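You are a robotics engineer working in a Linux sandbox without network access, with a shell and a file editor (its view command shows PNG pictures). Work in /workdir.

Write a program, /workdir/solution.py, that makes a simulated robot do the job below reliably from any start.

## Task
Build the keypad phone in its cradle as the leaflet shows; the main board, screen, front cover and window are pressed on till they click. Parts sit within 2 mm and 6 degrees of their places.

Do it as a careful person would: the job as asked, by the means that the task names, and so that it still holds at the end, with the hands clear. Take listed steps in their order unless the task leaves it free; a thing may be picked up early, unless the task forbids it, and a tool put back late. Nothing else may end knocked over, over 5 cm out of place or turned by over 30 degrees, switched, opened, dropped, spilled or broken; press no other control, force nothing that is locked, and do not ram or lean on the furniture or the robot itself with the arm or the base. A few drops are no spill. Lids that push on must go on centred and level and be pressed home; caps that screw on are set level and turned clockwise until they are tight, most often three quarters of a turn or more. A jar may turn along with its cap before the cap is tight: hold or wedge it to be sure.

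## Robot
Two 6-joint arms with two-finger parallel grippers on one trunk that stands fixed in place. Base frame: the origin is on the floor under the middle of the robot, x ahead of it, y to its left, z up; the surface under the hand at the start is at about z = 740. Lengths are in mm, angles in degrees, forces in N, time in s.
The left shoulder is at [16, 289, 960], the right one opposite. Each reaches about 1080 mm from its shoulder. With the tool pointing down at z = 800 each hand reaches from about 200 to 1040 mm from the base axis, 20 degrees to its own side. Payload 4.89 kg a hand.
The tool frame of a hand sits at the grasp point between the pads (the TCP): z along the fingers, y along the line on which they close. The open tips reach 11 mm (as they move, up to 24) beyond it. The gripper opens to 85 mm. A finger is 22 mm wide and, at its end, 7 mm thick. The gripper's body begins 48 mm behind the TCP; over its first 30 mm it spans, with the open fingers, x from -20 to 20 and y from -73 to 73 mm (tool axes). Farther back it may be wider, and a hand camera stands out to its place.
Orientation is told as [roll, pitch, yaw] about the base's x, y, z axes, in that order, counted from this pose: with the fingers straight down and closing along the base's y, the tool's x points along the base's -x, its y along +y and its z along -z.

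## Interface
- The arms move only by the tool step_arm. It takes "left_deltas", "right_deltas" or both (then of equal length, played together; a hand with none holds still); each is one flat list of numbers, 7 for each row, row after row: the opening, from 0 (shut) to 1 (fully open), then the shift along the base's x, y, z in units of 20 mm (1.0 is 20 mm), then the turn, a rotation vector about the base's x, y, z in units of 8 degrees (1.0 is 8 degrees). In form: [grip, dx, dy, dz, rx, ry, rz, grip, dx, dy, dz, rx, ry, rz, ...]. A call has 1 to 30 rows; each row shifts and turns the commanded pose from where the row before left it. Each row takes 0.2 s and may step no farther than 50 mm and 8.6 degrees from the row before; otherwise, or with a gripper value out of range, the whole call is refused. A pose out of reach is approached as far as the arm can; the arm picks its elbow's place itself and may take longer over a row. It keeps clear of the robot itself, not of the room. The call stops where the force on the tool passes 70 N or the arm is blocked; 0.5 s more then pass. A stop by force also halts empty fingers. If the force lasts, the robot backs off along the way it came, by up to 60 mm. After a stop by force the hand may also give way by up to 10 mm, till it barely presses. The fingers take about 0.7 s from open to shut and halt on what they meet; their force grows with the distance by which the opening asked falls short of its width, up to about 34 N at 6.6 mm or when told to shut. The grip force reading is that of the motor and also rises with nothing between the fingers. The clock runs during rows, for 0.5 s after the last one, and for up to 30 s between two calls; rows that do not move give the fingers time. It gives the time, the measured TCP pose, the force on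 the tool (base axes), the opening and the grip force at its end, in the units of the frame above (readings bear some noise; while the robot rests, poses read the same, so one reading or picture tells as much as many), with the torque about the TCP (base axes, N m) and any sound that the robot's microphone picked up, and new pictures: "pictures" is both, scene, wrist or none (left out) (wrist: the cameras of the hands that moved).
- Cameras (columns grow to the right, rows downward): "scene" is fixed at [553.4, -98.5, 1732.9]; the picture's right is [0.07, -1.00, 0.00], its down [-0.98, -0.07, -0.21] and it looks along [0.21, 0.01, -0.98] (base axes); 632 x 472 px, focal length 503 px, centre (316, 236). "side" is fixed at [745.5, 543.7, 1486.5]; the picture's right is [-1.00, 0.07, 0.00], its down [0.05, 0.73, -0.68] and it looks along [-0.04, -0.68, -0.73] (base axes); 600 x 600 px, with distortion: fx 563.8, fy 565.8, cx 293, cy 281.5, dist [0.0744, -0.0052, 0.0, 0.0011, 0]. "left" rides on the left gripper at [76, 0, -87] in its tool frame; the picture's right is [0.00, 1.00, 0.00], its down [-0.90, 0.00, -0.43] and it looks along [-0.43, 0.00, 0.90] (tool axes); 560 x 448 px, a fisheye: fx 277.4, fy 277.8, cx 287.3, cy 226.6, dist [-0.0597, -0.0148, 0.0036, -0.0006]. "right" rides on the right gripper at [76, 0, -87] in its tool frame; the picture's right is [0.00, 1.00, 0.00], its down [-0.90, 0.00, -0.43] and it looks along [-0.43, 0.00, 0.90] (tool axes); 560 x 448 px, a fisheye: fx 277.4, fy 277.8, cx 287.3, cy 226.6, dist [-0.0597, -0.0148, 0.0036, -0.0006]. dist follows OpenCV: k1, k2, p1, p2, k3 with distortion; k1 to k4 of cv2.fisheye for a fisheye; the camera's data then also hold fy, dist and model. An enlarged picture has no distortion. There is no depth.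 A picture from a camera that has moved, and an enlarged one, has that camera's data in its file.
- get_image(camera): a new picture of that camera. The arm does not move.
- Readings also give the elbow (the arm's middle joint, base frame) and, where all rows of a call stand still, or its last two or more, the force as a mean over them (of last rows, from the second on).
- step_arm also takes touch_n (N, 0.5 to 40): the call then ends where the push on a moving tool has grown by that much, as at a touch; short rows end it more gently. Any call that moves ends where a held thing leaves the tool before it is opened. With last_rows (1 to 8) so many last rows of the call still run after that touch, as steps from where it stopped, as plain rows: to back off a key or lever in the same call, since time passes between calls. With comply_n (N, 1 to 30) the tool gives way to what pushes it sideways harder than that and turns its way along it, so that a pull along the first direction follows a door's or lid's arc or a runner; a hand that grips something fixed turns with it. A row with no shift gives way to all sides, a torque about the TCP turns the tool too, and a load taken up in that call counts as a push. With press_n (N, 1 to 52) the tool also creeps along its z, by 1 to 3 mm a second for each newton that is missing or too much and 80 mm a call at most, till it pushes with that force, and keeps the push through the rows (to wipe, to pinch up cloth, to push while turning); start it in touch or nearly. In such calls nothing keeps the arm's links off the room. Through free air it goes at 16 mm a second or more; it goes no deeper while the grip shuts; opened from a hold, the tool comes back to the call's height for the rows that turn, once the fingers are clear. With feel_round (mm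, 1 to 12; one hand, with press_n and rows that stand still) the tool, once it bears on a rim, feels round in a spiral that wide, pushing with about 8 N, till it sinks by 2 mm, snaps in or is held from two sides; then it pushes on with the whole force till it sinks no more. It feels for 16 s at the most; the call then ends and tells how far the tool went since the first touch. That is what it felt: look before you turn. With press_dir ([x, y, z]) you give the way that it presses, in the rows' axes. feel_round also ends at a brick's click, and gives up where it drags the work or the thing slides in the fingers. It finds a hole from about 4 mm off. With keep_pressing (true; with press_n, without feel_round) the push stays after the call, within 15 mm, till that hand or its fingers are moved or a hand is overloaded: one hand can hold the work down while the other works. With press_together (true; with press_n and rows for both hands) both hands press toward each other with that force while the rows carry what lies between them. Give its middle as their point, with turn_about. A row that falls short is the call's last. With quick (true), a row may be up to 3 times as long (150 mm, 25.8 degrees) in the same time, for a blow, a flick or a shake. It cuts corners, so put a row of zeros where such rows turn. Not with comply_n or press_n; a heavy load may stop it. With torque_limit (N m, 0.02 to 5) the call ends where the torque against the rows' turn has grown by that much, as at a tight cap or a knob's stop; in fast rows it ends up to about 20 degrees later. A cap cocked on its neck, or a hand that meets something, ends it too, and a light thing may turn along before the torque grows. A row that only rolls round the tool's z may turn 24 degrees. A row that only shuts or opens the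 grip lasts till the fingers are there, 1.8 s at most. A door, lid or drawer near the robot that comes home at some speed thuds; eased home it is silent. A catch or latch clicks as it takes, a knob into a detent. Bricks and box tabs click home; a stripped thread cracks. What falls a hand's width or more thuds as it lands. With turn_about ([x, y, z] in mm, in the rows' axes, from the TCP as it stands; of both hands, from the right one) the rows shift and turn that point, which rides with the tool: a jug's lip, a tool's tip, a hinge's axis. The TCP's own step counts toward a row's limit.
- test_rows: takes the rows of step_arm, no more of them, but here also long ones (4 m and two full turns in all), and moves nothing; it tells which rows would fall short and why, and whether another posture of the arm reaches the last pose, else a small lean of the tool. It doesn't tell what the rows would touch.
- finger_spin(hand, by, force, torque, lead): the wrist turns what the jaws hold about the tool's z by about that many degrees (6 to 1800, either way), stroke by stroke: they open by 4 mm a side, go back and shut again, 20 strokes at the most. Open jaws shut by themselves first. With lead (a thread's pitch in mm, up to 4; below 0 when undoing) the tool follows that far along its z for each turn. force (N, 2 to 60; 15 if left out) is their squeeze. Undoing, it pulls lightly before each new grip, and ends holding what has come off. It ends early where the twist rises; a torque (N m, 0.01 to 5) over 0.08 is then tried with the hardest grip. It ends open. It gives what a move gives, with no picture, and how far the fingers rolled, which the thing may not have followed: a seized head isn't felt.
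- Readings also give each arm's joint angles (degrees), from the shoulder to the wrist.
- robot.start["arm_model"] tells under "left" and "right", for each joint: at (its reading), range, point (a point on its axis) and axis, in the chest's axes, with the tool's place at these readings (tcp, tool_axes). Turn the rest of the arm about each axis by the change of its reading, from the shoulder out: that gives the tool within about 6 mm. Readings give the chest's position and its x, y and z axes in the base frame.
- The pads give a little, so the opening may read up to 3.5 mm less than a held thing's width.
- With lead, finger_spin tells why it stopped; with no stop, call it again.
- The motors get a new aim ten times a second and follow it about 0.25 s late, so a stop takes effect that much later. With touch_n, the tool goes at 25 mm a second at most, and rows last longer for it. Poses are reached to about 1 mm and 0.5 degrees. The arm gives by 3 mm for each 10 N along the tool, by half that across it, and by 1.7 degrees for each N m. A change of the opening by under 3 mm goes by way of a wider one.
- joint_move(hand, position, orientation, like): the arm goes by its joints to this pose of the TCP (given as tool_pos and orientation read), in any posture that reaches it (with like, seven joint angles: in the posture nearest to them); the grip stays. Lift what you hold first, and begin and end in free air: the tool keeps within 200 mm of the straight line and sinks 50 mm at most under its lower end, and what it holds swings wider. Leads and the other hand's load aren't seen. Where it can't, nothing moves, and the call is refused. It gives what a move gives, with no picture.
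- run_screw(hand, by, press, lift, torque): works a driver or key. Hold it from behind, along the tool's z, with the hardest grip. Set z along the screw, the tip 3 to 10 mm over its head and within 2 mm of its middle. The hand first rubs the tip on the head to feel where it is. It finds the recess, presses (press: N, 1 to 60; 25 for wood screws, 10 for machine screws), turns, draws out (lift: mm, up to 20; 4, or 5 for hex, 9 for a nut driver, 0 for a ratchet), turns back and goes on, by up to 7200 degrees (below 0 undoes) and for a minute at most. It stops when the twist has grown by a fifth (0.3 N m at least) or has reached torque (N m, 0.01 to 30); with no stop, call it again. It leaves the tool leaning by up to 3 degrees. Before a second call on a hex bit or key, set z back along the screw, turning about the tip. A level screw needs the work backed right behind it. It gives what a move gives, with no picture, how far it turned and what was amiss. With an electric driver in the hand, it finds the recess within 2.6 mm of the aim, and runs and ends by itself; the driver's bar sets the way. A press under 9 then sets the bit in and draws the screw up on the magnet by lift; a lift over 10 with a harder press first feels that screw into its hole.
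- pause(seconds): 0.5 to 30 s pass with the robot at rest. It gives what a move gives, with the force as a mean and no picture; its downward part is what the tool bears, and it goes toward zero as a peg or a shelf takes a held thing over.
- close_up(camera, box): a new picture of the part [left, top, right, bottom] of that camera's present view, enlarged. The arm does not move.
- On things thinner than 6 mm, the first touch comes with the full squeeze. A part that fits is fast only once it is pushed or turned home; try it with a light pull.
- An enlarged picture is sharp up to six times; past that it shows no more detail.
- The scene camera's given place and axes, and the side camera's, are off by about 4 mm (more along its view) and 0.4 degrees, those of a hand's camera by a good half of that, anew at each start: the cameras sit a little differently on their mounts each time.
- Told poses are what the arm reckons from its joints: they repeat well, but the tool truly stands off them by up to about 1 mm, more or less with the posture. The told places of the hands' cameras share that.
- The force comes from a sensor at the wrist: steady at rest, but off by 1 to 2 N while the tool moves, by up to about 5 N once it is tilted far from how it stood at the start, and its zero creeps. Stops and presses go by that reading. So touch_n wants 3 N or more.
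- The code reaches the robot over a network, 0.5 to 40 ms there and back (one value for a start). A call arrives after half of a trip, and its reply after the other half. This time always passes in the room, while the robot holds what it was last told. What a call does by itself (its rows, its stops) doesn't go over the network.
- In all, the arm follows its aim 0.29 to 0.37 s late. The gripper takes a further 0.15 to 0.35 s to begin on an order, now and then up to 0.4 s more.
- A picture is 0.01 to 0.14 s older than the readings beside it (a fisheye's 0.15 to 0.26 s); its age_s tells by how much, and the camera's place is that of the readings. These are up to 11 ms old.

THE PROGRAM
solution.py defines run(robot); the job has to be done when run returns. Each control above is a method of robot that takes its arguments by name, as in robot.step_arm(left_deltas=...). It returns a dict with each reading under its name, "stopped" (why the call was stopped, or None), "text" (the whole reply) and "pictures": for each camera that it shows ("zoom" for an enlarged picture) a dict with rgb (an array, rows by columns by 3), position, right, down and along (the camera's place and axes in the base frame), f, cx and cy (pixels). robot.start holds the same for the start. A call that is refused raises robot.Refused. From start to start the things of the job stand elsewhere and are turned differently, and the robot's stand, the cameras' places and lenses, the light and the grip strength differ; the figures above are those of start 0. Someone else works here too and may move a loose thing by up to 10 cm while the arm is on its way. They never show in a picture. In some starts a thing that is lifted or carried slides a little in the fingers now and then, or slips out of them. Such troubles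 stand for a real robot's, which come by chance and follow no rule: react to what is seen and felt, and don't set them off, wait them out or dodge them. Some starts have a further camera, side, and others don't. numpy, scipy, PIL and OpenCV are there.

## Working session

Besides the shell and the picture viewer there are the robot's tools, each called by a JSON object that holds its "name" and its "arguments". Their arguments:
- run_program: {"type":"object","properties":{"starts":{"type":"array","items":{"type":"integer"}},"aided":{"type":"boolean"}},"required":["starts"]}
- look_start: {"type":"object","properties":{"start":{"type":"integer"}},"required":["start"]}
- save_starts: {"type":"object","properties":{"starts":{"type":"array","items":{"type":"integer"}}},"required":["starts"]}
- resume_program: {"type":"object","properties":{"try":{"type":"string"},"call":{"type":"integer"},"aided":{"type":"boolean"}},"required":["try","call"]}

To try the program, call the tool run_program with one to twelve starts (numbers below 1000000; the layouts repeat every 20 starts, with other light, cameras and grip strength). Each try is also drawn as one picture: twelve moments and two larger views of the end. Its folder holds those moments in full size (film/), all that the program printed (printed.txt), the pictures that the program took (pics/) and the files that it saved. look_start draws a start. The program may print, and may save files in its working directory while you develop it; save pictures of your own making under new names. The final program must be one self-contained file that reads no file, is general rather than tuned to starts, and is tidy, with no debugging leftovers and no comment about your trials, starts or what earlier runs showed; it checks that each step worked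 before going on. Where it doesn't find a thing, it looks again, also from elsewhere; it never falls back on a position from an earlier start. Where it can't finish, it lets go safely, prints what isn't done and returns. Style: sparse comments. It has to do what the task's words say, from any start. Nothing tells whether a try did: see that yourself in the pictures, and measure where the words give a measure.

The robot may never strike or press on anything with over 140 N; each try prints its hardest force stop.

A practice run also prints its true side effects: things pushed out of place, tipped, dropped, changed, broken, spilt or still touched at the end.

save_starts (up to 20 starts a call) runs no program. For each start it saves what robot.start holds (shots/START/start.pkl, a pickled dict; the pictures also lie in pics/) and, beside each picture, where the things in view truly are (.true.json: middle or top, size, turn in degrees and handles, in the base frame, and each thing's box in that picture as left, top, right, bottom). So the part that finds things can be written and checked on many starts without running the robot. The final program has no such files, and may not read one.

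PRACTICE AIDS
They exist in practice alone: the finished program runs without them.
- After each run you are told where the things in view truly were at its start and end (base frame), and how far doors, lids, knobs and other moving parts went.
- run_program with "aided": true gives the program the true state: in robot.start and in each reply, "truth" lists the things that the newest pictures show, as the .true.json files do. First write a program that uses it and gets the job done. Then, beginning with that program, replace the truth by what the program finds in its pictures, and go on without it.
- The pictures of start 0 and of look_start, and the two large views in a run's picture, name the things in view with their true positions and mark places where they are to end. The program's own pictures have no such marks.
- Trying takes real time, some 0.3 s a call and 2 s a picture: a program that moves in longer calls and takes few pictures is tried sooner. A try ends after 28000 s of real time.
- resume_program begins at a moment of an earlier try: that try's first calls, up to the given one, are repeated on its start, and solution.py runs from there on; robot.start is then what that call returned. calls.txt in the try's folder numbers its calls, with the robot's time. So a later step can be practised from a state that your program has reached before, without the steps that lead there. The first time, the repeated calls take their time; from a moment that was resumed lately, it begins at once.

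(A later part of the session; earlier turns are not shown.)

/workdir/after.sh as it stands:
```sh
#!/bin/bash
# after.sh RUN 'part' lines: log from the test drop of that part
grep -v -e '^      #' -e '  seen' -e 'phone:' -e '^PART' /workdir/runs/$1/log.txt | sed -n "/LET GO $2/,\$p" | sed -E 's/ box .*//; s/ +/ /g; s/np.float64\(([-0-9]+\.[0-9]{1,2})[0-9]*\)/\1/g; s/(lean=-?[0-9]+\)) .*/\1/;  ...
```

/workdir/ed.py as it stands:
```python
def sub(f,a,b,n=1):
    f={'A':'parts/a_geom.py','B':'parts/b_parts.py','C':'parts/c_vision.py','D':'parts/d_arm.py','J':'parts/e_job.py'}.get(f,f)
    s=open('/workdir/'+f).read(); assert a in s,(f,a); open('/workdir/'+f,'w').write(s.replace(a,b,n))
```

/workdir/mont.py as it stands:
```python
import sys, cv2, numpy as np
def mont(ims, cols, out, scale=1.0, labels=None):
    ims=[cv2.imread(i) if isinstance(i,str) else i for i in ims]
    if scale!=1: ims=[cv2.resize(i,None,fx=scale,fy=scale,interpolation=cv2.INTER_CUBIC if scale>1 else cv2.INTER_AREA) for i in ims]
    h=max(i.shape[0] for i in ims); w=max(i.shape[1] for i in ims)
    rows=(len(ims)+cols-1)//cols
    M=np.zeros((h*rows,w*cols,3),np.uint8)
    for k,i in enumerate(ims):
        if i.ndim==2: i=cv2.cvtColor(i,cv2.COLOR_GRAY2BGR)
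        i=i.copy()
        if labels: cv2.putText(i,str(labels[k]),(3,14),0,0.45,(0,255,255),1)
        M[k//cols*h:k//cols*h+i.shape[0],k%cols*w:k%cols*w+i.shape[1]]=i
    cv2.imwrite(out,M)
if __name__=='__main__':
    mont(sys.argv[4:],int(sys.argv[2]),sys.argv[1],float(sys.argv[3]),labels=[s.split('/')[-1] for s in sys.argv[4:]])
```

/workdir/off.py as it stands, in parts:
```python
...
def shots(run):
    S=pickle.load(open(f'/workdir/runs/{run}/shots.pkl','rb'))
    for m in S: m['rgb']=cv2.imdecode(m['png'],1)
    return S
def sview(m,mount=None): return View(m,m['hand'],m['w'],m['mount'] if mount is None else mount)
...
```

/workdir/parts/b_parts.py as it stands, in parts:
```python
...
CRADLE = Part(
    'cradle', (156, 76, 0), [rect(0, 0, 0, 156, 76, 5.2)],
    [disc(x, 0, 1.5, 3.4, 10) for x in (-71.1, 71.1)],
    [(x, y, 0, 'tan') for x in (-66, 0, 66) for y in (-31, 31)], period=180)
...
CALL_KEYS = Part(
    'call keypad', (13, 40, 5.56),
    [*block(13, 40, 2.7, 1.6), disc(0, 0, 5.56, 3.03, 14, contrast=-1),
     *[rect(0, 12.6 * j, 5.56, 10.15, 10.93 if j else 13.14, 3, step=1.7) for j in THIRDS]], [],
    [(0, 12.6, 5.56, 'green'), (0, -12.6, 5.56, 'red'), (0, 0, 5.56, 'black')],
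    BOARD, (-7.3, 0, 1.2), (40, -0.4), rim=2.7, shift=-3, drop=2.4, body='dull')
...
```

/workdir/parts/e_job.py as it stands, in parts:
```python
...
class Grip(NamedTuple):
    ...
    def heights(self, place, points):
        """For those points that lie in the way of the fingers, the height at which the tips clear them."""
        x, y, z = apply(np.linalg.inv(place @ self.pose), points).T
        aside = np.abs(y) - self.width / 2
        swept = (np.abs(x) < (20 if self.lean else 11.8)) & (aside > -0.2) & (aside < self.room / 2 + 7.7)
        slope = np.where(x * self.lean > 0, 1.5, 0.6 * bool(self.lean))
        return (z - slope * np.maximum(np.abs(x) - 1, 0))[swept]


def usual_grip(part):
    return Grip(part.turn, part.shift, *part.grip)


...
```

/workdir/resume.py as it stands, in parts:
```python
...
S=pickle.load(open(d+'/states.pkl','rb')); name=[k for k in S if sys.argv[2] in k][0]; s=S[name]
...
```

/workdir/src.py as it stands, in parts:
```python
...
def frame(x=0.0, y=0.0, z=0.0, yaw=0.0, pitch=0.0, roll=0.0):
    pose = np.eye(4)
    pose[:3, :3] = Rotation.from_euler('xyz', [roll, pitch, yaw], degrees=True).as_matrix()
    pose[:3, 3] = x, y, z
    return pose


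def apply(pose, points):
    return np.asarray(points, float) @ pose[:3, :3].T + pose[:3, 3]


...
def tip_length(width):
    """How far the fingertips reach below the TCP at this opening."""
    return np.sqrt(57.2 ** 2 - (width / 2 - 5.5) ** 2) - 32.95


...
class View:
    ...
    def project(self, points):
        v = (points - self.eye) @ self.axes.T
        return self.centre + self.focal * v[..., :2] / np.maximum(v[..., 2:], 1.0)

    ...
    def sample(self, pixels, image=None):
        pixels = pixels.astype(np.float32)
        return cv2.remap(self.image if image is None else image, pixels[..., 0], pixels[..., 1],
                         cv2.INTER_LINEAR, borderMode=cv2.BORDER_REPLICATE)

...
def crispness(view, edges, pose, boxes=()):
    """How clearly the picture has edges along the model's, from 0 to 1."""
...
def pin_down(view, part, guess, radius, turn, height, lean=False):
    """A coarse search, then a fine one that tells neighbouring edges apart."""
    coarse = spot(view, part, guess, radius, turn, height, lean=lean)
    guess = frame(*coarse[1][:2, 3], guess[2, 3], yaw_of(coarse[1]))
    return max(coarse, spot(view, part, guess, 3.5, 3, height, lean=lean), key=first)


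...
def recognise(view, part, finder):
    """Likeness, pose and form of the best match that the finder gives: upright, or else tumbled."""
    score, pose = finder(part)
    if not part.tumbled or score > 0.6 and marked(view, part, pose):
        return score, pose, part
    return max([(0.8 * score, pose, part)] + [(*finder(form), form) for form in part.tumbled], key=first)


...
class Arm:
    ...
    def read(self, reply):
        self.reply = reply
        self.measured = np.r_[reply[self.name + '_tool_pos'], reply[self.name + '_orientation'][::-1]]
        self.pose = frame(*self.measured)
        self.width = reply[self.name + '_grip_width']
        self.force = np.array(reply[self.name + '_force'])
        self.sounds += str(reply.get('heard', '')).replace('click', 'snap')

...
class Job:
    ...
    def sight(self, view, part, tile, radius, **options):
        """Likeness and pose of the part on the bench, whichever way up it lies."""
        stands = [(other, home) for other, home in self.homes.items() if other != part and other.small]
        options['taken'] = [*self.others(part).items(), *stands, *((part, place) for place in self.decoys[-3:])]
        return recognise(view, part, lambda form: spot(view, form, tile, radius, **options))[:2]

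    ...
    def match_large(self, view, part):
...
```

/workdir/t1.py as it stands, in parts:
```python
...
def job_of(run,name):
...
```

```bash
cd /workdir && ./after.sh 045_start12 'main board' 10; python3 redo.py 043_start5 'loudspeaker'
```

```text
 LET GO main board <0>
 changes [([790.2, 60.3 , 759.3])]
 seek main board 0.7 [740.4 105.6 745.6 -90.3 0.7 19.4] 2 <1>
 locate main board 0.7 [739.8 105.5 747.1 -90.6 -0.5 19.3 ] 
 felt -0.0 pose [739.8 105.5 747.0 -90.6 -0.5 19.3 ] 0.94
 grip [ 0 -47. 42.5 -0.3 6. 32. -19. ] costs [3.0 5.0 7.7 7.7] usual 11.55 <2>
 open fingers 0.7 [ -50.2 -0.4 2.8 -179.8 -32.0 -0.0]  <3>
 locate main board 0.9 [604.9 244.1 750.7 93.7 0 -0. ] 
 felt 0.0 pose [604.9 244.1 750.7 93.6 0 0. ] 0.97
 grip [ 0 0. 45. -3.2 9. 0 0. ] costs [0. 0.7 0.9 0.9] usual 0.0 <4>
043_start5 call 206 loudspeaker
```

{"name": "resume_program", "arguments": {"try": "043_start5", "call": 206, "aided": true}}

```text
start 5: the program ran to its end; ended at 564 s after 67 calls; force stops 0; side effects: none; picture: runs/046_start5/film.png
truly, at the start (base frame, mm): back shell middle [528.0, -116.0, 745.0], turned -150.0 degrees; slim battery middle [732.0, 214.0, 754.0], turned -81.0 degrees; round loudspeaker middle [667.0, 243.0, 754.0], turned -81.0 degrees; vibration motor middle [673.0, 205.0, 754.0], turned -81.0 degrees; square camera middle [679.0, 166.0, 754.0], turned -81.0 degrees; torch lamp middle [618.0, 235.0, 754.0], turned -81.0 degrees; earpiece middle [624.0, 198.0, 753.0], turned -81.0 degrees; microphone middle [629.0, 158.0, 753.0], turned -81.0 degrees; number keypad middle [681.0, -250.0, 754.0], turned -91.0 degrees; call keypad middle [754.0, -330.0, 754.0], turned -91.0 degrees; main board middle [561.0,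 189.0, 752.0], turned -81.0 degrees; small screen middle [756.0, -260.0, 753.0], turned -91.0 degrees; front cover middle [598.0, -284.0, 749.0], turned -91.0 degrees; screen window middle [679.0, -318.0, 752.0], turned -91.0 degrees; small parts board middle [645.0, 201.0, 745.0], turned -81.0 degrees; fascia parts board middle [670.0, -286.0, 745.0], turned -91.0 degrees
truly, at the end (base frame, mm): back shell middle [690.0, -40.0, 757.0], turned -90.0 degrees; slim battery middle [691.0, -18.0, 756.0], turned -90.0 degrees; round loudspeaker middle [682.0, -59.0, 756.0], turned -74.0 degrees; vibration motor middle [703.0, -59.0, 756.0], turned -90.0 degrees; square camera middle [679.0, 166.0, 754.0], turned -81.0 degrees; torch lamp middle [618.0, 235.0, 754.0], turned -81.0 degrees; earpiece middle [624.0, 198.0, 753.0], turned -81.0 degrees; microphone middle [630.0, 158.0, 753.0], turned -81.0 degrees; number keypad middle [681.0, -250.0, 754.0], turned -91.0 degrees; call keypad middle [754.0, -330.0, 754.0], turned -91.0 degrees; main board middle [561.0, 189.0, 752.0], turned -81.0 degrees; small screen middle [756.0, -260.0, 753.0], turned -91.0 degrees; front cover middle [598.0, -284.0, 749.0], turned -91.0 degrees; screen window middle [679.0, -318.0, 752.0], turned -91.0 degrees; button cap middle [588.0, 415.0, 756.0], turned -90.0 degrees; power bank lid middle [570.0, 640.0, 747.0], turned -90.0 degrees
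```

```bash
cd /workdir && ./after.sh 046_start5 'loudspeaker' 7; cat > t4.py <<'E'
from t1 import *
j=job_of('043_start5',CALL_KEYS.name); S=shots('043_start5')
v=sview(S[368]); t=time.time()
tile=frame(690,-110,748,-90)
print(j.sight(v,CALL_KEYS,tile,90,height=3,lean=True),time.time()-t)
import glob
out=[]
for r in sorted(glob.glob('runs/041_*')+glob.glob('runs/03[67]_*')):
    r=r[5:]
    try: S=shots(r); j=job_of(r,CALL_KEYS.name); st=pickle.load(open(f'runs/{r}/states.pkl','rb'))
    except Exception as e: continue
    for i,m in enumerate(S):
        if m['tag']=='locate call keypad':
            v=sview(m); s,p,f=recognise(v,CALL_KEYS,lambda f: j.match_large(v,f)); print(r,i,round(s,2),f is CALL_KEYS,round(crispness(v,CALL_KEYS.mark,p),2),end=' | '); break
    for i,m in enumerate(S):
        if m['tag']=='inspect call keypad':
            v=sview(m); s,p=pin_down(v,CALL_KEYS,j.places[CRADLE]@CALL_KEYS.place,8,15,1.); print(round(s,2),round(crispness(v,CALL_KEYS.mark,p),2)); break
E
python3 t4.py; python3 redo.py 043_start5 'call keypad'
```

```text
 LET GO loudspeaker <0>
 changes [([678.4, 30.1, 754.4])] <1>.. <9>
 seek loudspeaker 0.7 [678.6 30.6 753.9 -90.3 -13.4 0.5] 11 <10>
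 locate loudspeaker 0.6 [678.1 30.4 754.8 -0.5 0 -0. ] 
 felt 0.3 pose [678.1 30.5 755.2 -90.5 0 0. ] 0.64
 grip [ 0 -3.7 18.1 -0.1 6. 0 0. ] costs [0.9 1.0 1.3 1.4] usual 2.2 <11> <12>
 open fingers 0.5 [ 3.7 0.3 -24.0 -0.3 0 -0.1 ]  <13>
(np.float64(0.8215013522887877), array([[  -0.34,    0.94,   -0.  ,  693.05],
       [  -0.94,   -0.34,    0.  , -136.04],
       [  -0.  ,    0.  ,    1.  ,  744.92],
       [   0.  ,    0.  ,    0.  ,    1.  ]])) 6.464057445526123
041_start39 112 0.94 True 0.92 | 0.9 0.91
041_start40 118 0.94 True 0.87 | 0.9 0.87
041_start43 99 0.94 True 0.91 | 0.86 0.87
041_start45 102 0.91 True 0.8 | 0.82 0.81
041_start46 98 0.94 True 0.87 | 0.91 0.87
041_start47 99 0.94 True 0.9 | 0.91 0.85
041_start48 108 0.94 True 0.9 | 0.9 0.89
041_start49 98 0.94 True 0.9 | 0.89 0.86
043_start5 call 1100 call keypad
```

{"name": "resume_program", "arguments": {"try": "043_start5", "call": 1100, "aided": true}}

```text
start 5: the program ran to its end; ended at 2274 s after 76 calls; force stops 0; side effects: none; picture: runs/047_start5/film.png
truly, at the start (base frame, mm): back shell middle [528.0, -116.0, 745.0], turned -150.0 degrees; slim battery middle [732.0, 214.0, 754.0], turned -81.0 degrees; round loudspeaker middle [667.0, 243.0, 754.0], turned -81.0 degrees; vibration motor middle [673.0, 205.0, 754.0], turned -81.0 degrees; square camera middle [679.0, 166.0, 754.0], turned -81.0 degrees; torch lamp middle [618.0, 235.0, 754.0], turned -81.0 degrees; earpiece middle [624.0, 198.0, 753.0], turned -81.0 degrees; microphone middle [629.0, 158.0, 753.0], turned -81.0 degrees; number keypad middle [681.0, -250.0, 754.0], turned -91.0 degrees; call keypad middle [754.0, -330.0, 754.0], turned -91.0 degrees; main board middle [561.0, 189.0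, 752.0], turned -81.0 degrees; small screen middle [756.0, -260.0, 753.0], turned -91.0 degrees; front cover middle [598.0, -284.0, 749.0], turned -91.0 degrees; screen window middle [679.0, -318.0, 752.0], turned -91.0 degrees; small parts board middle [645.0, 201.0, 745.0], turned -81.0 degrees; fascia parts board middle [670.0, -286.0, 745.0], turned -91.0 degrees
truly, at the end (base frame, mm): back shell middle [690.0, -40.0, 757.0], turned -90.0 degrees; slim battery middle [690.0, -17.0, 756.0], turned -90.0 degrees; round loudspeaker middle [681.0, 43.0, 749.0], turned -59.0 degrees; square camera middle [690.0, -78.0, 756.0], turned -90.0 degrees; torch lamp middle [686.0, -59.0, 756.0], turned 5.0 degrees; earpiece middle [690.0, -91.0, 762.0], turned -90.0 degrees; microphone middle [686.0, 13.0, 762.0], turned -90.0 degrees; number keypad middle [681.0, -250.0, 754.0], turned -91.0 degrees; call keypad middle [690.0, -32.0, 764.0], turned -90.0 degrees; main board middle [690.0, -40.0, 761.0], turned -90.0 degrees; small screen middle [690.0, -64.0, 762.0], turned -90.0 degrees; front cover middle [598.0, -284.0, 749.0], turned -91.0 degrees; screen window middle [679.0, -318.0, 752.0], turned -91.0 degrees; button cap middle [588.0, 415.0, 756.0], turned -90.0 degrees; charging board middle [655.0, 447.0, 758.0], turned -90.0 degrees; charge display middle [655.0, 385.0, 754.0], turned -90.0 degrees
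Trouble: the fingers met something by the call keypad.
```

```bash
cd /workdir; ./after.sh 047_start5 'call keypad' 22; grep -B4 -m1 'met something' runs/047_start5/log.txt | cut -c1-200
```

```text
 LET GO call keypad <0>
 changes [([690.0, -40.0, 761.4])] <1>
 seek call keypad 0.9 [ 696.1 -137.7 739.5 -110.0 0 -0. ] 3 <2>
 locate call keypad 0.9 [ 695.4 -137.4 738.4 -110.1 0 -0. ] (13, 40, 5.56)
 felt 1.9 pose [ 695.5 -137.8 740.4 -110.1 0 -0. ] 0.93 <3>
 grip [90. 5.5 13. -0.3 6. 0 0. ] costs [0.8 0.8 1.0 1.0] usual 21.17
TROUBLE the fingers met something by the call keypad <4>
 locate call keypad 0.9 [ 695.7 -138.1 740.3 -110.1 0 -0. ] (13, 40, 5.56)
 felt 0.1 pose [ 695.7 -138.1 740.4 -110.1 0 0. ] 0.96 <5>
 grip [ 0 6.7 40. -0.3 6. 0 0. ] costs [1.3 1.5 1.8 1.9] usual 22.27 <6>
 open fingers 0.9 [ 6.6 0.2 -21.8 -179.9 0.2 0.2 ]  <7>
 locate call keypad 0.9 [ 540.5 -140.1 740.4 -99.0 0 0. ] (13, 40, 5.56)
 felt -0.2 pose [ 540.5 -140.1 740.1 -99.0 0 0. ] 0.98 <8>
 open fingers 0.8 [ 10.4 -0.7 -22.3 -0.1 -68.1 -0.0]  <9>
 locate call keypad 0.9 [ 541.0 -135.2 740.3 -97.5 0 0. ] 
 felt 0.2 pose [ 541.0 -135.2 740.5 -97.5 0 0. ] 0.95
 grip [ 0 -3. 40. -0.4 9. 0 0. ] costs [0. 0.7 0.7 0.8] usual 0.0 <10>
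 open fingers 0.8 [ -3.0 0.3 -21.7 179.9 0.1 -0.1 ]  <11>
 in hand 0.7 [-0.2 0.0 0 -0.2 0.0 0.5] w 40.0 7.9 <12> <13>
 in hand 0.8 [-0.0 0.1 -0.0 0.1 -0.2 -0.0] w 40.0 8.1
 DOWN call keypad False [-0.0 -0.1 2.6 0.2 0.2 0.4] F [-0.5 -0.3 1.4] <14>
 INSPECT call keypad 0.8 0.8 [0.0 0.0 0.2]
    [picture 3 bare spot call keypad box [160, 52, 415, 298] f 446.5]
  grip [90.    5.5  13.   -0.34  6.    0.    0.  ] costs [0.86 0.89 1.01 1.09] usual 21.17
      #1114 r t=2134.5 n=11 at [ 700.4 -139.5  773.9  -20.    -0.3    0.1] err [-0.4  0.3 -0.1  0.1 -0.3  0.1] F [-0.5 -0.7  0.8] o=19.0 w=19.2 g=0.0   
      #1115 r t=2135.9 n=6 at [ 700.7 -139.7  770.3  -20.    -0.2    0.1] err [-0.   0.1  6.   0.1 -0.2  0.1] F [-0.7 -1.   1.6] o=19.0 w=19.2 g=0.2 {'touch_n': 3.0} stopped in row 4 (right hand): the
TROUBLE the fingers met something by the call keypad
```

```bash
cd /workdir && cat > t5.py <<'E'
from off import *
S=shots('043_start5'); m=S[367]; v=sview(m)
w=m['w']; tip=tip_length(w)
ims=[]
for run,i in (('047_start5',6),('047_start5',10),('044_start14',4)):
    m=shots(run)[i]; v=sview(m); w=m['w']; tip=tip_length(w)
    ys,zs=np.meshgrid(np.arange(-5,25,.06),np.arange(30,-4,-.06))
    P=apply(m['hand'],np.stack([0*ys-11,w/2+ys,zs-tip],-1))
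    im=np.clip(v.sample(v.project(P))*1.6,0,255).astype(np.uint8)[:,:,::-1].copy()
    for y in (0,7,10,15): cv2.line(im,(int((y+5)/.06),0),(int((y+5)/.06),600),(0,255,255),1)
    for z in (0,5,10,20): cv2.line(im,(0,int((30-z)/.06)),(600,int((30-z)/.06)),(255,0,255),1)
    ims.append(im)
cv2.imwrite('v/a.png',np.hstack(ims))
E
python3 t5.py
```

```text
(no output)
```

View /workdir/v/a.png

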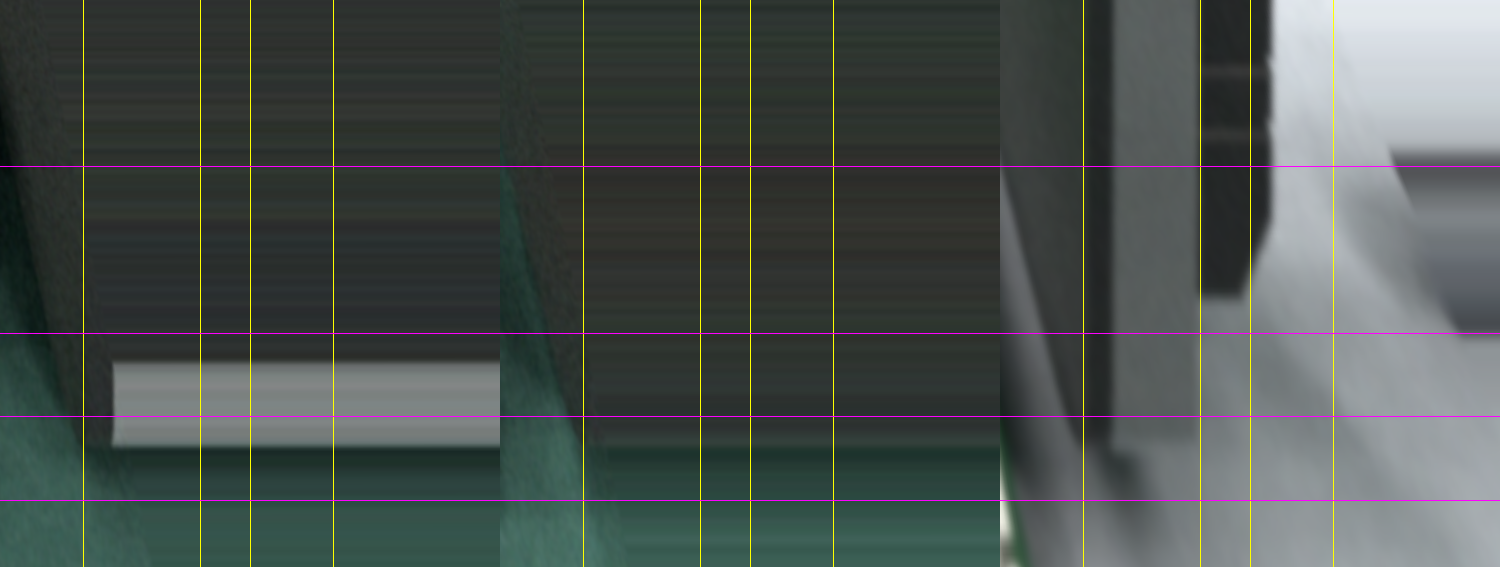

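```bash
cd /workdir && python3 - <<'E'
from ed import sub
s=open('parts/e_job.py').read()
a=s.index("        aside = np.abs(y) - self.width / 2"); b=s.index("def usual_grip")
s=s[:a]+'''        behind = np.abs(y) - (self.width + self.room) / 2  # behind the open pad
        swept = (np.abs(x) < (20 if self.lean else 11.8)) & (np.abs(y) > self.width / 2 - 0.2) & (behind < 12)
        slope = np.where(x * self.lean > 0, 1.5, 0.6 * bool(self.lean))
        return (z - slope * np.maximum(np.abs(x) - 1, 0) - 4.5 * (behind > 7.7))[swept]


'''+s[b:]
open('parts/e_job.py','w').write(s)
E
python3 build.py dev && python3 t1.py 2>&1 | cut -c1-150 | grep -A1 -e board -e micro -e earp -e camera -e shell| grep -v '^--'; cp -r parts parts_048
```

```text
039_start41 24 back shell 0.79 [698.39 -79.06 750.76 -65.97  -6.56  12.98]  3.2 s
  grip [ 0.   0.  50.   1.3  9.   0.   0. ] costs [0.   0.7  0.93 0.93] usual 0.0
039_start2 24 back shell 0.78 [593.63 -46.83 749.83 -76.61  -3.97  15.8 ]  3.0 s
  grip [ 0.   0.  50.   1.3  9.   0.   0. ] costs [0.   0.7  0.93 0.93] usual 0.0
039_start2 24 back shell 0.78 [593.63 -46.83 749.83 -76.61  -3.97  15.8 ]  3.2 s
  grip [ 0.   0.  50.   1.3  9.   0.   0. ] costs [0.   0.7  0.93 0.93] usual 0.0
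042_start12 134 main board 0.8 [736.59 103.42 746.69 -92.58  -0.65  17.8 ]  1.7 s
  grip [  0.   -47.    42.8   -0.28   6.    32.   -18.  ] costs [3.15 6.49 6.49 7.33] usual 10.87
039_start2 122 camera 0.86 [653.13 -75.52 754.15  -7.68   0.    -0.  ] (11, 11, 5) 6.8 s
  grip [ 90.     0.    11.     3.36   6.   -32.     0.  ] costs [1.93 2.55 2.96 3.62] usual 6.38
042_start5 148 earpiece 0.83 [649.69  91.3  741.07  25.28   0.     0.  ] (5.67, 14.1, 2.75) 1.4 s
  grip [90.    0.    5.67 -0.3   9.    0.    0.  ] costs [0.   0.7  0.7  1.11] usual 0.0
042_start5 151 earpiece 0.65 [ 540.23 -139.86  741.09   81.8     0.     -0.  ] (5.67, 14.1, 2.75) 1.3 s
  grip [90.    0.    5.67 -0.3   9.    0.    0.  ] costs [0.   0.7  0.7  1.11] usual 0.0
042_start10 136 microphone 0.97 [684.85 190.23 740.57  89.85  -0.    -0.  ]  0.7 s
  grip [ 0.  10.3 12.  -0.6  6.   0.   0. ] costs [ 1.65 20.3  22.57 24.32] usual 25.78
042_start10 170 earpiece 0.93 [692.89 238.07 740.6   44.35   0.    -0.  ]  0.7 s
  grip [ 90.   -14.05   5.67   0.01   6.     0.     0.  ] costs [2.17 2.34 8.73 9.4 ] usual 10.86
043_start14 96 main board 0.79 [688.69 113.82 746.63 -89.71   0.01  18.95]  2.0 s
  grip [  0.   -47.    42.55   0.12   6.   -32.   -19.  ] costs [ 3.76  4.16  5.93 10.61] usual 13.27
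```

{"name": "run_program", "arguments": {"starts": [50,51,52,53,54,55,56,57]}}

```text
start 50: the program ran to its end; ended at 896 s after 467 calls; force stops 0; side effects: none; picture: runs/048_start50/film.png
truly, at the start (base frame, mm): back shell middle [561.0, 116.0, 745.0], turned -43.0 degrees; slim battery middle [789.0, 326.0, 754.0], turned -85.0 degrees; round loudspeaker middle [726.0, 359.0, 754.0], turned -85.0 degrees; vibration motor middle [729.0, 321.0, 754.0], turned -85.0 degrees; square camera middle [732.0, 281.0, 754.0], turned -85.0 degrees; torch lamp middle [676.0, 355.0, 754.0], turned -85.0 degrees; earpiece middle [679.0, 317.0, 753.0], turned -85.0 degrees; microphone middle [682.0, 277.0, 753.0], turned -85.0 degrees; number keypad middle [689.0, -31.0, 754.0], turned -95.0 degrees; call keypad middle [758.0, -115.0, 754.0], turned -95.0 degrees; main board middle [616.0, 312.0, 752.0], turned -85.0 degrees; small screen middle [763.0, -45.0, 753.0], turned -95.0 degrees; front cover middle [575.0, -60.0, 749.0], turned 77.0 degrees; screen window middle [684.0, -99.0, 752.0], turned -95.0 degrees; small parts board middle [701.0, 319.0, 745.0], turned -85.0 degrees; fascia parts board middle [676.0, -66.0, 745.0], turned -95.0 degrees
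truly, at the end (base frame, mm): back shell middle [690.0, 110.0, 757.0], turned -90.0 degrees; slim battery middle [690.0, 132.0, 756.0], turned -90.0 degrees; round loudspeaker middle [682.0, 91.0, 756.0], turned -84.0 degrees; vibration motor middle [703.0, 91.0, 756.0], turned -90.0 degrees; square camera middle [690.0, 72.0, 756.0], turned -90.0 degrees; torch lamp middle [690.0, 59.0, 756.0], turned -90.0 degrees; earpiece middle [690.0, 58.0, 762.0], turned -88.0 degrees; microphone middle [686.0, 162.0, 762.0], turned -91.0 degrees; number keypad middle [690.0, 141.0, 764.0], turned -90.0 degrees; call keypad middle [691.0, 117.0, 764.0], turned -90.0 degrees; main board middle [690.0, 110.0, 761.0], turned -90.0 degrees; small screen middle [690.0, 86.0, 762.0], turned -90.0 degrees; front cover middle [690.0, 110.0, 762.0], turned -90.0 degrees; screen window middle [690.0, 84.0, 767.0], turned -89.0 degrees; button cap middle [588.0, 565.0, 756.0], turned -90.0 degrees; charge display middle [655.0, 535.0, 754.0], turned -90.0 degrees
Trouble: the back shell was not where it had been.
Trouble: stopped in row 5 (left hand): the held thing left the tool.
The phone is built.

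start 51: the program ran to its end; ended at 1111 s after 562 calls; force stops 0; side effects: none; picture: runs/048_start51/film.png
truly, at the start (base frame, mm): back shell middle [777.0, 119.0, 745.0], turned -89.0 degrees; slim battery middle [702.0, 326.0, 754.0], turned -74.0 degrees; round loudspeaker middle [634.0, 345.0, 754.0], turned -74.0 degrees; vibration motor middle [645.0, 309.0, 754.0], turned -74.0 degrees; square camera middle [656.0, 271.0, 754.0], turned -74.0 degrees; torch lamp middle [586.0, 331.0, 754.0], turned -74.0 degrees; earpiece middle [597.0, 295.0, 753.0], turned -74.0 degrees; microphone middle [608.0, 257.0, 753.0], turned -74.0 degrees; number keypad middle [670.0, -123.0, 754.0], turned -96.0 degrees; call keypad middle [737.0, -208.0, 754.0], turned -96.0 degrees; main board middle [536.0, 277.0, 752.0], turned -74.0 degrees; small screen middle [744.0, -139.0, 753.0], turned -96.0 degrees; front cover middle [552.0, -161.0, 749.0], turned -136.0 degrees; screen window middle [663.0, -191.0, 752.0], turned -96.0 degrees; charge display middle [655.0, 485.0, 754.0], turned -90.0 degrees; fascia parts board middle [656.0, -158.0, 745.0], turned -96.0 degrees
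truly, at the end (base frame, mm): back shell middle [690.0, 59.0, 757.0], turned -90.0 degrees; slim battery middle [690.0, 82.0, 756.0], turned -90.0 degrees; round loudspeaker middle [682.0, 41.0, 756.0], turned -76.0 degrees; vibration motor middle [703.0, 41.0, 756.0], turned -90.0 degrees; square camera middle [690.0, 21.0, 756.0], turned -91.0 degrees; torch lamp middle [690.0, 9.0, 756.0], turned -90.0 degrees; earpiece middle [690.0, 7.0, 762.0], turned -90.0 degrees; microphone middle [686.0, 112.0, 762.0], turned -87.0 degrees; number keypad middle [690.0, 91.0, 764.0], turned -90.0 degrees; call keypad middle [690.0, 67.0, 764.0], turned -90.0 degrees; main board middle [690.0, 59.0, 761.0], turned -90.0 degrees; small screen middle [690.0, 35.0, 762.0], turned -90.0 degrees; front cover middle [690.0, 59.0, 762.0], turned -90.0 degrees; screen window middle [690.0, 34.0, 767.0], turned -90.0 degrees; button cap middle [588.0, 515.0, 756.0], turned -90.0 degrees; charge display middle [655.0, 485.0, 754.0], turned -90.0 degrees
Trouble: the camera slipped.
Trouble: stopped in row 12 (right hand): the held thing left the tool.
Trouble: the number keypad is not in its seat.
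The phone is built.

start 52: the program ran to its end; ended at 902 s after 482 calls; force stops 0; side effects: none; picture: runs/048_start52/film.png
truly, at the start (base frame, mm): back shell middle [885.0, 53.0, 745.0], turned -135.0 degrees; slim battery middle [780.0, 253.0, 754.0], turned -88.0 degrees; round loudspeaker middle [718.0, 288.0, 754.0], turned -88.0 degrees; vibration motor middle [720.0, 250.0, 754.0], turned -88.0 degrees; square camera middle [722.0, 210.0, 754.0], turned -88.0 degrees; torch lamp middle [668.0, 286.0, 754.0], turned -88.0 degrees; earpiece middle [670.0, 248.0, 753.0], turned -88.0 degrees; microphone middle [672.0, 208.0, 753.0], turned -88.0 degrees; number keypad middle [839.0, -106.0, 754.0], turned -83.0 degrees; call keypad middle [922.0, -175.0, 754.0], turned -83.0 degrees; main board middle [607.0, 245.0, 752.0], turned -88.0 degrees; small screen middle [914.0, -105.0, 753.0], turned -83.0 degrees; front cover middle [761.0, -151.0, 749.0], turned -83.0 degrees; screen window middle [847.0, -173.0, 752.0], turned -83.0 degrees; small parts board middle [692.0, 249.0, 745.0], turned -88.0 degrees; button cap middle [688.0, 515.0, 756.0], turned -90.0 degrees
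truly, at the end (base frame, mm): back shell middle [790.0, 60.0, 757.0], turned -90.0 degrees; slim battery middle [790.0, 82.0, 756.0], turned -90.0 degrees; round loudspeaker middle [782.0, 41.0, 756.0], turned -90.0 degrees; vibration motor middle [803.0, 41.0, 756.0], turned -90.0 degrees; square camera middle [790.0, 21.0, 756.0], turned -90.0 degrees; torch lamp middle [790.0, 10.0, 756.0], turned -90.0 degrees; earpiece middle [791.0, 8.0, 762.0], turned -89.0 degrees; microphone middle [786.0, 112.0, 762.0], turned -90.0 degrees; number keypad middle [790.0, 92.0, 764.0], turned -90.0 degrees; call keypad middle [790.0, 68.0, 764.0], turned -89.0 degrees; main board middle [790.0, 60.0, 761.0], turned -90.0 degrees; small screen middle [791.0, 36.0, 762.0], turned -89.0 degrees; front cover middle [790.0, 60.0, 762.0], turned -90.0 degrees; screen window middle [790.0, 35.0, 767.0], turned -91.0 degrees; button cap middle [688.0, 515.0, 756.0], turned -90.0 degrees; charge display middle [755.0, 485.0, 754.0], turned -90.0 degrees
Trouble: stopped in row 10 (left hand): the held thing left the tool.
The phone is built.

start 53: the program ran to its end; ended at 810 s after 430 calls; force stops 0; side effects: none; picture: runs/048_start53/film.png
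truly, at the start (base frame, mm): back shell middle [615.0, 10.0, 745.0], turned -33.0 degrees; slim battery middle [810.0, 277.0, 754.0], turned -86.0 degrees; round loudspeaker middle [747.0, 310.0, 754.0], turned -86.0 degrees; vibration motor middle [750.0, 272.0, 754.0], turned -86.0 degrees; square camera middle [753.0, 232.0, 754.0], turned -86.0 degrees; torch lamp middle [697.0, 306.0, 754.0], turned -86.0 degrees; earpiece middle [700.0, 268.0, 753.0], turned -86.0 degrees; microphone middle [703.0, 228.0, 753.0], turned -86.0 degrees; number keypad middle [671.0, -130.0, 754.0], turned -73.0 degrees; call keypad middle [766.0, -183.0, 754.0], turned -73.0 degrees; main board middle [637.0, 263.0, 752.0], turned -86.0 degrees; small screen middle [745.0, -116.0, 753.0], turned -73.0 degrees; front cover middle [590.0, -217.0, 749.0], turned 172.0 degrees; screen window middle [692.0, -195.0, 752.0], turned -73.0 degrees; small parts board middle [722.0, 270.0, 745.0], turned -86.0 degrees; charge display middle [705.0, 485.0, 754.0], turned -90.0 degrees
truly, at the end (base frame, mm): back shell middle [740.0, 60.0, 757.0], turned -90.0 degrees; slim battery middle [740.0, 81.0, 756.0], turned -90.0 degrees; round loudspeaker middle [732.0, 41.0, 756.0], turned -84.0 degrees; vibration motor middle [754.0, 41.0, 756.0], turned -90.0 degrees; square camera middle [740.0, 21.0, 756.0], turned -90.0 degrees; torch lamp middle [741.0, 9.0, 756.0], turned -90.0 degrees; earpiece middle [741.0, 7.0, 762.0], turned -90.0 degrees; microphone middle [736.0, 112.0, 762.0], turned -90.0 degrees; number keypad middle [741.0, 92.0, 764.0], turned -90.0 degrees; call keypad middle [740.0, 67.0, 764.0], turned -91.0 degrees; main board middle [740.0, 60.0, 761.0], turned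 -90.0 degrees; small screen middle [740.0, 36.0, 762.0], turned -90.0 degrees; front cover middle [740.0, 60.0, 762.0], turned -90.0 degrees; screen window middle [741.0, 34.0, 767.0], turned -90.0 degrees; button cap middle [638.0, 515.0, 756.0], turned -90.0 degrees; charge display middle [705.0, 485.0, 754.0], turned -90.0 degrees
The phone is built.

start 54: the program ran to its end; ended at 954 s after 501 calls; force stops 0; side effects: none; picture: runs/048_start54/film.png
truly, at the start (base frame, mm): back shell middle [620.0, 37.0, 745.0], turned 90.0 degrees; slim battery middle [783.0, 351.0, 754.0], turned -60.0 degrees; round loudspeaker middle [712.0, 355.0, 754.0], turned -60.0 degrees; vibration motor middle [731.0, 322.0, 754.0], turned -60.0 degrees; square camera middle [751.0, 287.0, 754.0], turned -60.0 degrees; torch lamp middle [669.0, 330.0, 754.0], turned -60.0 degrees; earpiece middle [688.0, 297.0, 753.0], turned -60.0 degrees; microphone middle [707.0, 262.0, 753.0], turned -60.0 degrees; number keypad middle [751.0, -126.0, 754.0], turned -96.0 degrees; call keypad middle [817.0, -212.0, 754.0], turned -96.0 degrees; main board middle [633.0, 266.0, 752.0], turned -60.0 degrees; small screen middle [825.0, -142.0, 753.0], turned -96.0 degrees; front cover middle [662.0, -172.0, 749.0], turned 60.0 degrees; screen window middle [744.0, -194.0, 752.0], turned -96.0 degrees; small parts board middle [707.0, 308.0, 745.0], turned -60.0 degrees; button cap middle [638.0, 515.0, 756.0], turned -90.0 degrees
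truly, at the end (base frame, mm): back shell middle [740.0, 59.0, 757.0], turned -90.0 degrees; slim battery middle [740.0, 81.0, 756.0], turned -90.0 degrees; round loudspeaker middle [732.0, 40.0, 756.0], turned -60.0 degrees; vibration motor middle [753.0, 40.0, 756.0], turned -90.0 degrees; square camera middle [740.0, 21.0, 756.0], turned -90.0 degrees; torch lamp middle [740.0, 9.0, 756.0], turned -90.0 degrees; earpiece middle [740.0, 7.0, 762.0], turned -91.0 degrees; microphone middle [736.0, 112.0, 762.0], turned -87.0 degrees; number keypad middle [740.0, 91.0, 764.0], turned -90.0 degrees; call keypad middle [740.0, 67.0, 764.0], turned -90.0 degrees; main board middle [740.0, 59.0, 761.0], turned -90.0 degrees; small screen middle [740.0, 35.0, 762.0], turned -90.0 degrees; front cover middle [740.0, 59.0, 762.0], turned -90.0 degrees; screen window middle [740.0, 34.0, 767.0], turned -90.0 degrees; button cap middle [638.0, 515.0, 756.0], turned -90.0 degrees; charge display middle [705.0, 485.0, 754.0], turned -90.0 degrees
Trouble: stopped in row 11 (right hand): the held thing left the tool.
The phone is built.

start 55: the program ran to its end; ended at 812 s after 431 calls; force stops 0; side effects: none; picture: runs/048_start55/film.png
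truly, at the start (base frame, mm): back shell middle [572.0, 61.0, 745.0], turned 44.0 degrees; slim battery middle [777.0, 229.0, 754.0], turned -107.0 degrees; round loudspeaker middle [731.0, 283.0, 754.0], turned -107.0 degrees; vibration motor middle [719.0, 246.0, 754.0], turned -107.0 degrees; square camera middle [708.0, 208.0, 754.0], turned -107.0 degrees; torch lamp middle [683.0, 297.0, 754.0], turned -107.0 degrees; earpiece middle [672.0, 261.0, 753.0], turned -107.0 degrees; microphone middle [660.0, 223.0, 753.0], turned -107.0 degrees; number keypad middle [646.0, -95.0, 754.0], turned -92.0 degrees; call keypad middle [718.0, -176.0, 754.0], turned -92.0 degrees; main board middle [611.0, 280.0, 752.0], turned -107.0 degrees; small screen middle [720.0, -106.0, 753.0], turned -92.0 degrees; front cover middle [562.0, -128.0, 749.0], turned -92.0 degrees; screen window middle [643.0, -163.0, 752.0], turned -92.0 degrees; fascia parts board middle [634.0, -131.0, 745.0], turned -92.0 degrees; small parts board middle [693.0, 255.0, 745.0], turned -107.0 degrees
truly, at the end (base frame, mm): back shell middle [690.0, 60.0, 757.0], turned -90.0 degrees; slim battery middle [690.0, 82.0, 756.0], turned -91.0 degrees; round loudspeaker middle [682.0, 42.0, 756.0], turned -104.0 degrees; vibration motor middle [703.0, 41.0, 756.0], turned -90.0 degrees; square camera middle [690.0, 22.0, 756.0], turned -91.0 degrees; torch lamp middle [690.0, 10.0, 756.0], turned -90.0 degrees; earpiece middle [690.0, 8.0, 762.0], turned -92.0 degrees; microphone middle [686.0, 113.0, 762.0], turned -90.0 degrees; number keypad middle [690.0, 92.0, 764.0], turned -91.0 degrees; call keypad middle [690.0, 68.0, 764.0], turned -90.0 degrees; main board middle [690.0, 60.0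, 761.0], turned -90.0 degrees; small screen middle [690.0, 36.0, 762.0], turned -91.0 degrees; front cover middle [690.0, 60.0, 762.0], turned -90.0 degrees; screen window middle [690.0, 35.0, 767.0], turned -90.0 degrees; button cap middle [588.0, 515.0, 756.0], turned -90.0 degrees; charge display middle [655.0, 485.0, 754.0], turned -90.0 degrees
The phone is built.

start 56: the program ran to its end; ended at 840 s after 447 calls; force stops 0; side effects: none; picture: runs/048_start56/film.png
truly, at the start (base frame, mm): back shell middle [610.0, 3.0, 745.0], turned -28.0 degrees; slim battery middle [849.0, 303.0, 754.0], turned -86.0 degrees; round loudspeaker middle [786.0, 336.0, 754.0], turned -86.0 degrees; vibration motor middle [789.0, 298.0, 754.0], turned -86.0 degrees; square camera middle [792.0, 258.0, 754.0], turned -86.0 degrees; torch lamp middle [736.0, 333.0, 754.0], turned -86.0 degrees; earpiece middle [739.0, 295.0, 753.0], turned -86.0 degrees; microphone middle [742.0, 255.0, 753.0], turned -86.0 degrees; number keypad middle [702.0, -124.0, 754.0], turned -82.0 degrees; call keypad middle [786.0, -192.0, 754.0], turned -82.0 degrees; main board middle [676.0, 290.0, 752.0], turned -86.0 degrees; small screen middle [777.0, -122.0, 753.0], turned -82.0 degrees; front cover middle [593.0, -188.0, 749.0], turned -69.0 degrees; screen window middle [711.0, -192.0, 752.0], turned -82.0 degrees; fascia parts board middle [696.0, -161.0, 745.0], turned -82.0 degrees; small parts board middle [761.0, 296.0, 745.0], turned -86.0 degrees
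truly, at the end (base frame, mm): back shell middle [740.0, 60.0, 757.0], turned -90.0 degrees; slim battery middle [740.0, 82.0, 756.0], turned -90.0 degrees; round loudspeaker middle [732.0, 41.0, 756.0], turned -85.0 degrees; vibration motor middle [754.0, 41.0, 756.0], turned -90.0 degrees; square camera middle [740.0, 21.0, 756.0], turned -90.0 degrees; torch lamp middle [741.0, 9.0, 756.0], turned -90.0 degrees; earpiece middle [740.0, 8.0, 762.0], turned -92.0 degrees; microphone middle [736.0, 112.0, 762.0], turned -90.0 degrees; number keypad middle [740.0, 91.0, 764.0], turned -90.0 degrees; call keypad middle [741.0, 67.0, 764.0], turned -90.0 degrees; main board middle [740.0, 60.0, 761.0], turned -90.0 degrees; small screen middle [740.0, 36.0, 762.0], turned -90.0 degrees; front cover middle [740.0, 60.0, 762.0], turned -90.0 degrees; screen window middle [740.0, 34.0, 767.0], turned -89.0 degrees; button cap middle [638.0, 515.0, 756.0], turned -90.0 degrees; charge display middle [705.0, 485.0, 754.0], turned -90.0 degrees
Trouble: the back shell was not where it had been.
The phone is built.

start 57: the program ran to its end; ended at 797 s after 418 calls; force stops 0; side effects: none; picture: runs/048_start57/film.png
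truly, at the start (base frame, mm): back shell middle [915.0, 119.0, 745.0], turned 87.0 degrees; slim battery middle [760.0, 339.0, 754.0], turned -77.0 degrees; round loudspeaker middle [694.0, 363.0, 754.0], turned -77.0 degrees; vibration motor middle [702.0, 326.0, 754.0], turned -77.0 degrees; square camera middle [711.0, 287.0, 754.0], turned -77.0 degrees; torch lamp middle [645.0, 352.0, 754.0], turned -77.0 degrees; earpiece middle [653.0, 315.0, 753.0], turned -77.0 degrees; microphone middle [662.0, 276.0, 753.0], turned -77.0 degrees; number keypad middle [731.0, -91.0, 754.0], turned -110.0 degrees; call keypad middle [774.0, -190.0, 754.0], turned -110.0 degrees; main board middle [592.0, 301.0, 752.0], turned -77.0 degrees; small screen middle [798.0, -124.0, 753.0], turned -110.0 degrees; front cover middle [609.0, -109.0, 749.0], turned -4.0 degrees; screen window middle [707.0, -155.0, 752.0], turned -110.0 degrees; fascia parts board middle [709.0, -122.0, 745.0], turned -110.0 degrees; charge display middle [705.0, 535.0, 754.0], turned -90.0 degrees
truly, at the end (base frame, mm): back shell middle [740.0, 110.0, 757.0], turned -90.0 degrees; slim battery middle [740.0, 132.0, 756.0], turned -90.0 degrees; round loudspeaker middle [732.0, 91.0, 756.0], turned -76.0 degrees; vibration motor middle [753.0, 91.0, 756.0], turned -90.0 degrees; square camera middle [740.0, 72.0, 756.0], turned -90.0 degrees; torch lamp middle [740.0, 59.0, 756.0], turned -90.0 degrees; earpiece middle [740.0, 58.0, 762.0], turned -90.0 degrees; microphone middle [736.0, 162.0, 762.0], turned -90.0 degrees; number keypad middle [740.0, 142.0, 764.0], turned -90.0 degrees; call keypad middle [740.0, 118.0, 764.0], turned -90.0 degrees; main board middle [740.0, 110.0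, 761.0], turned -90.0 degrees; small screen middle [740.0, 86.0, 762.0], turned -90.0 degrees; front cover middle [740.0, 110.0, 762.0], turned -90.0 degrees; screen window middle [740.0, 85.0, 767.0], turned -90.0 degrees; button cap middle [638.0, 565.0, 756.0], turned -90.0 degrees; charge display middle [705.0, 535.0, 754.0], turned -90.0 degrees
The phone is built.
```

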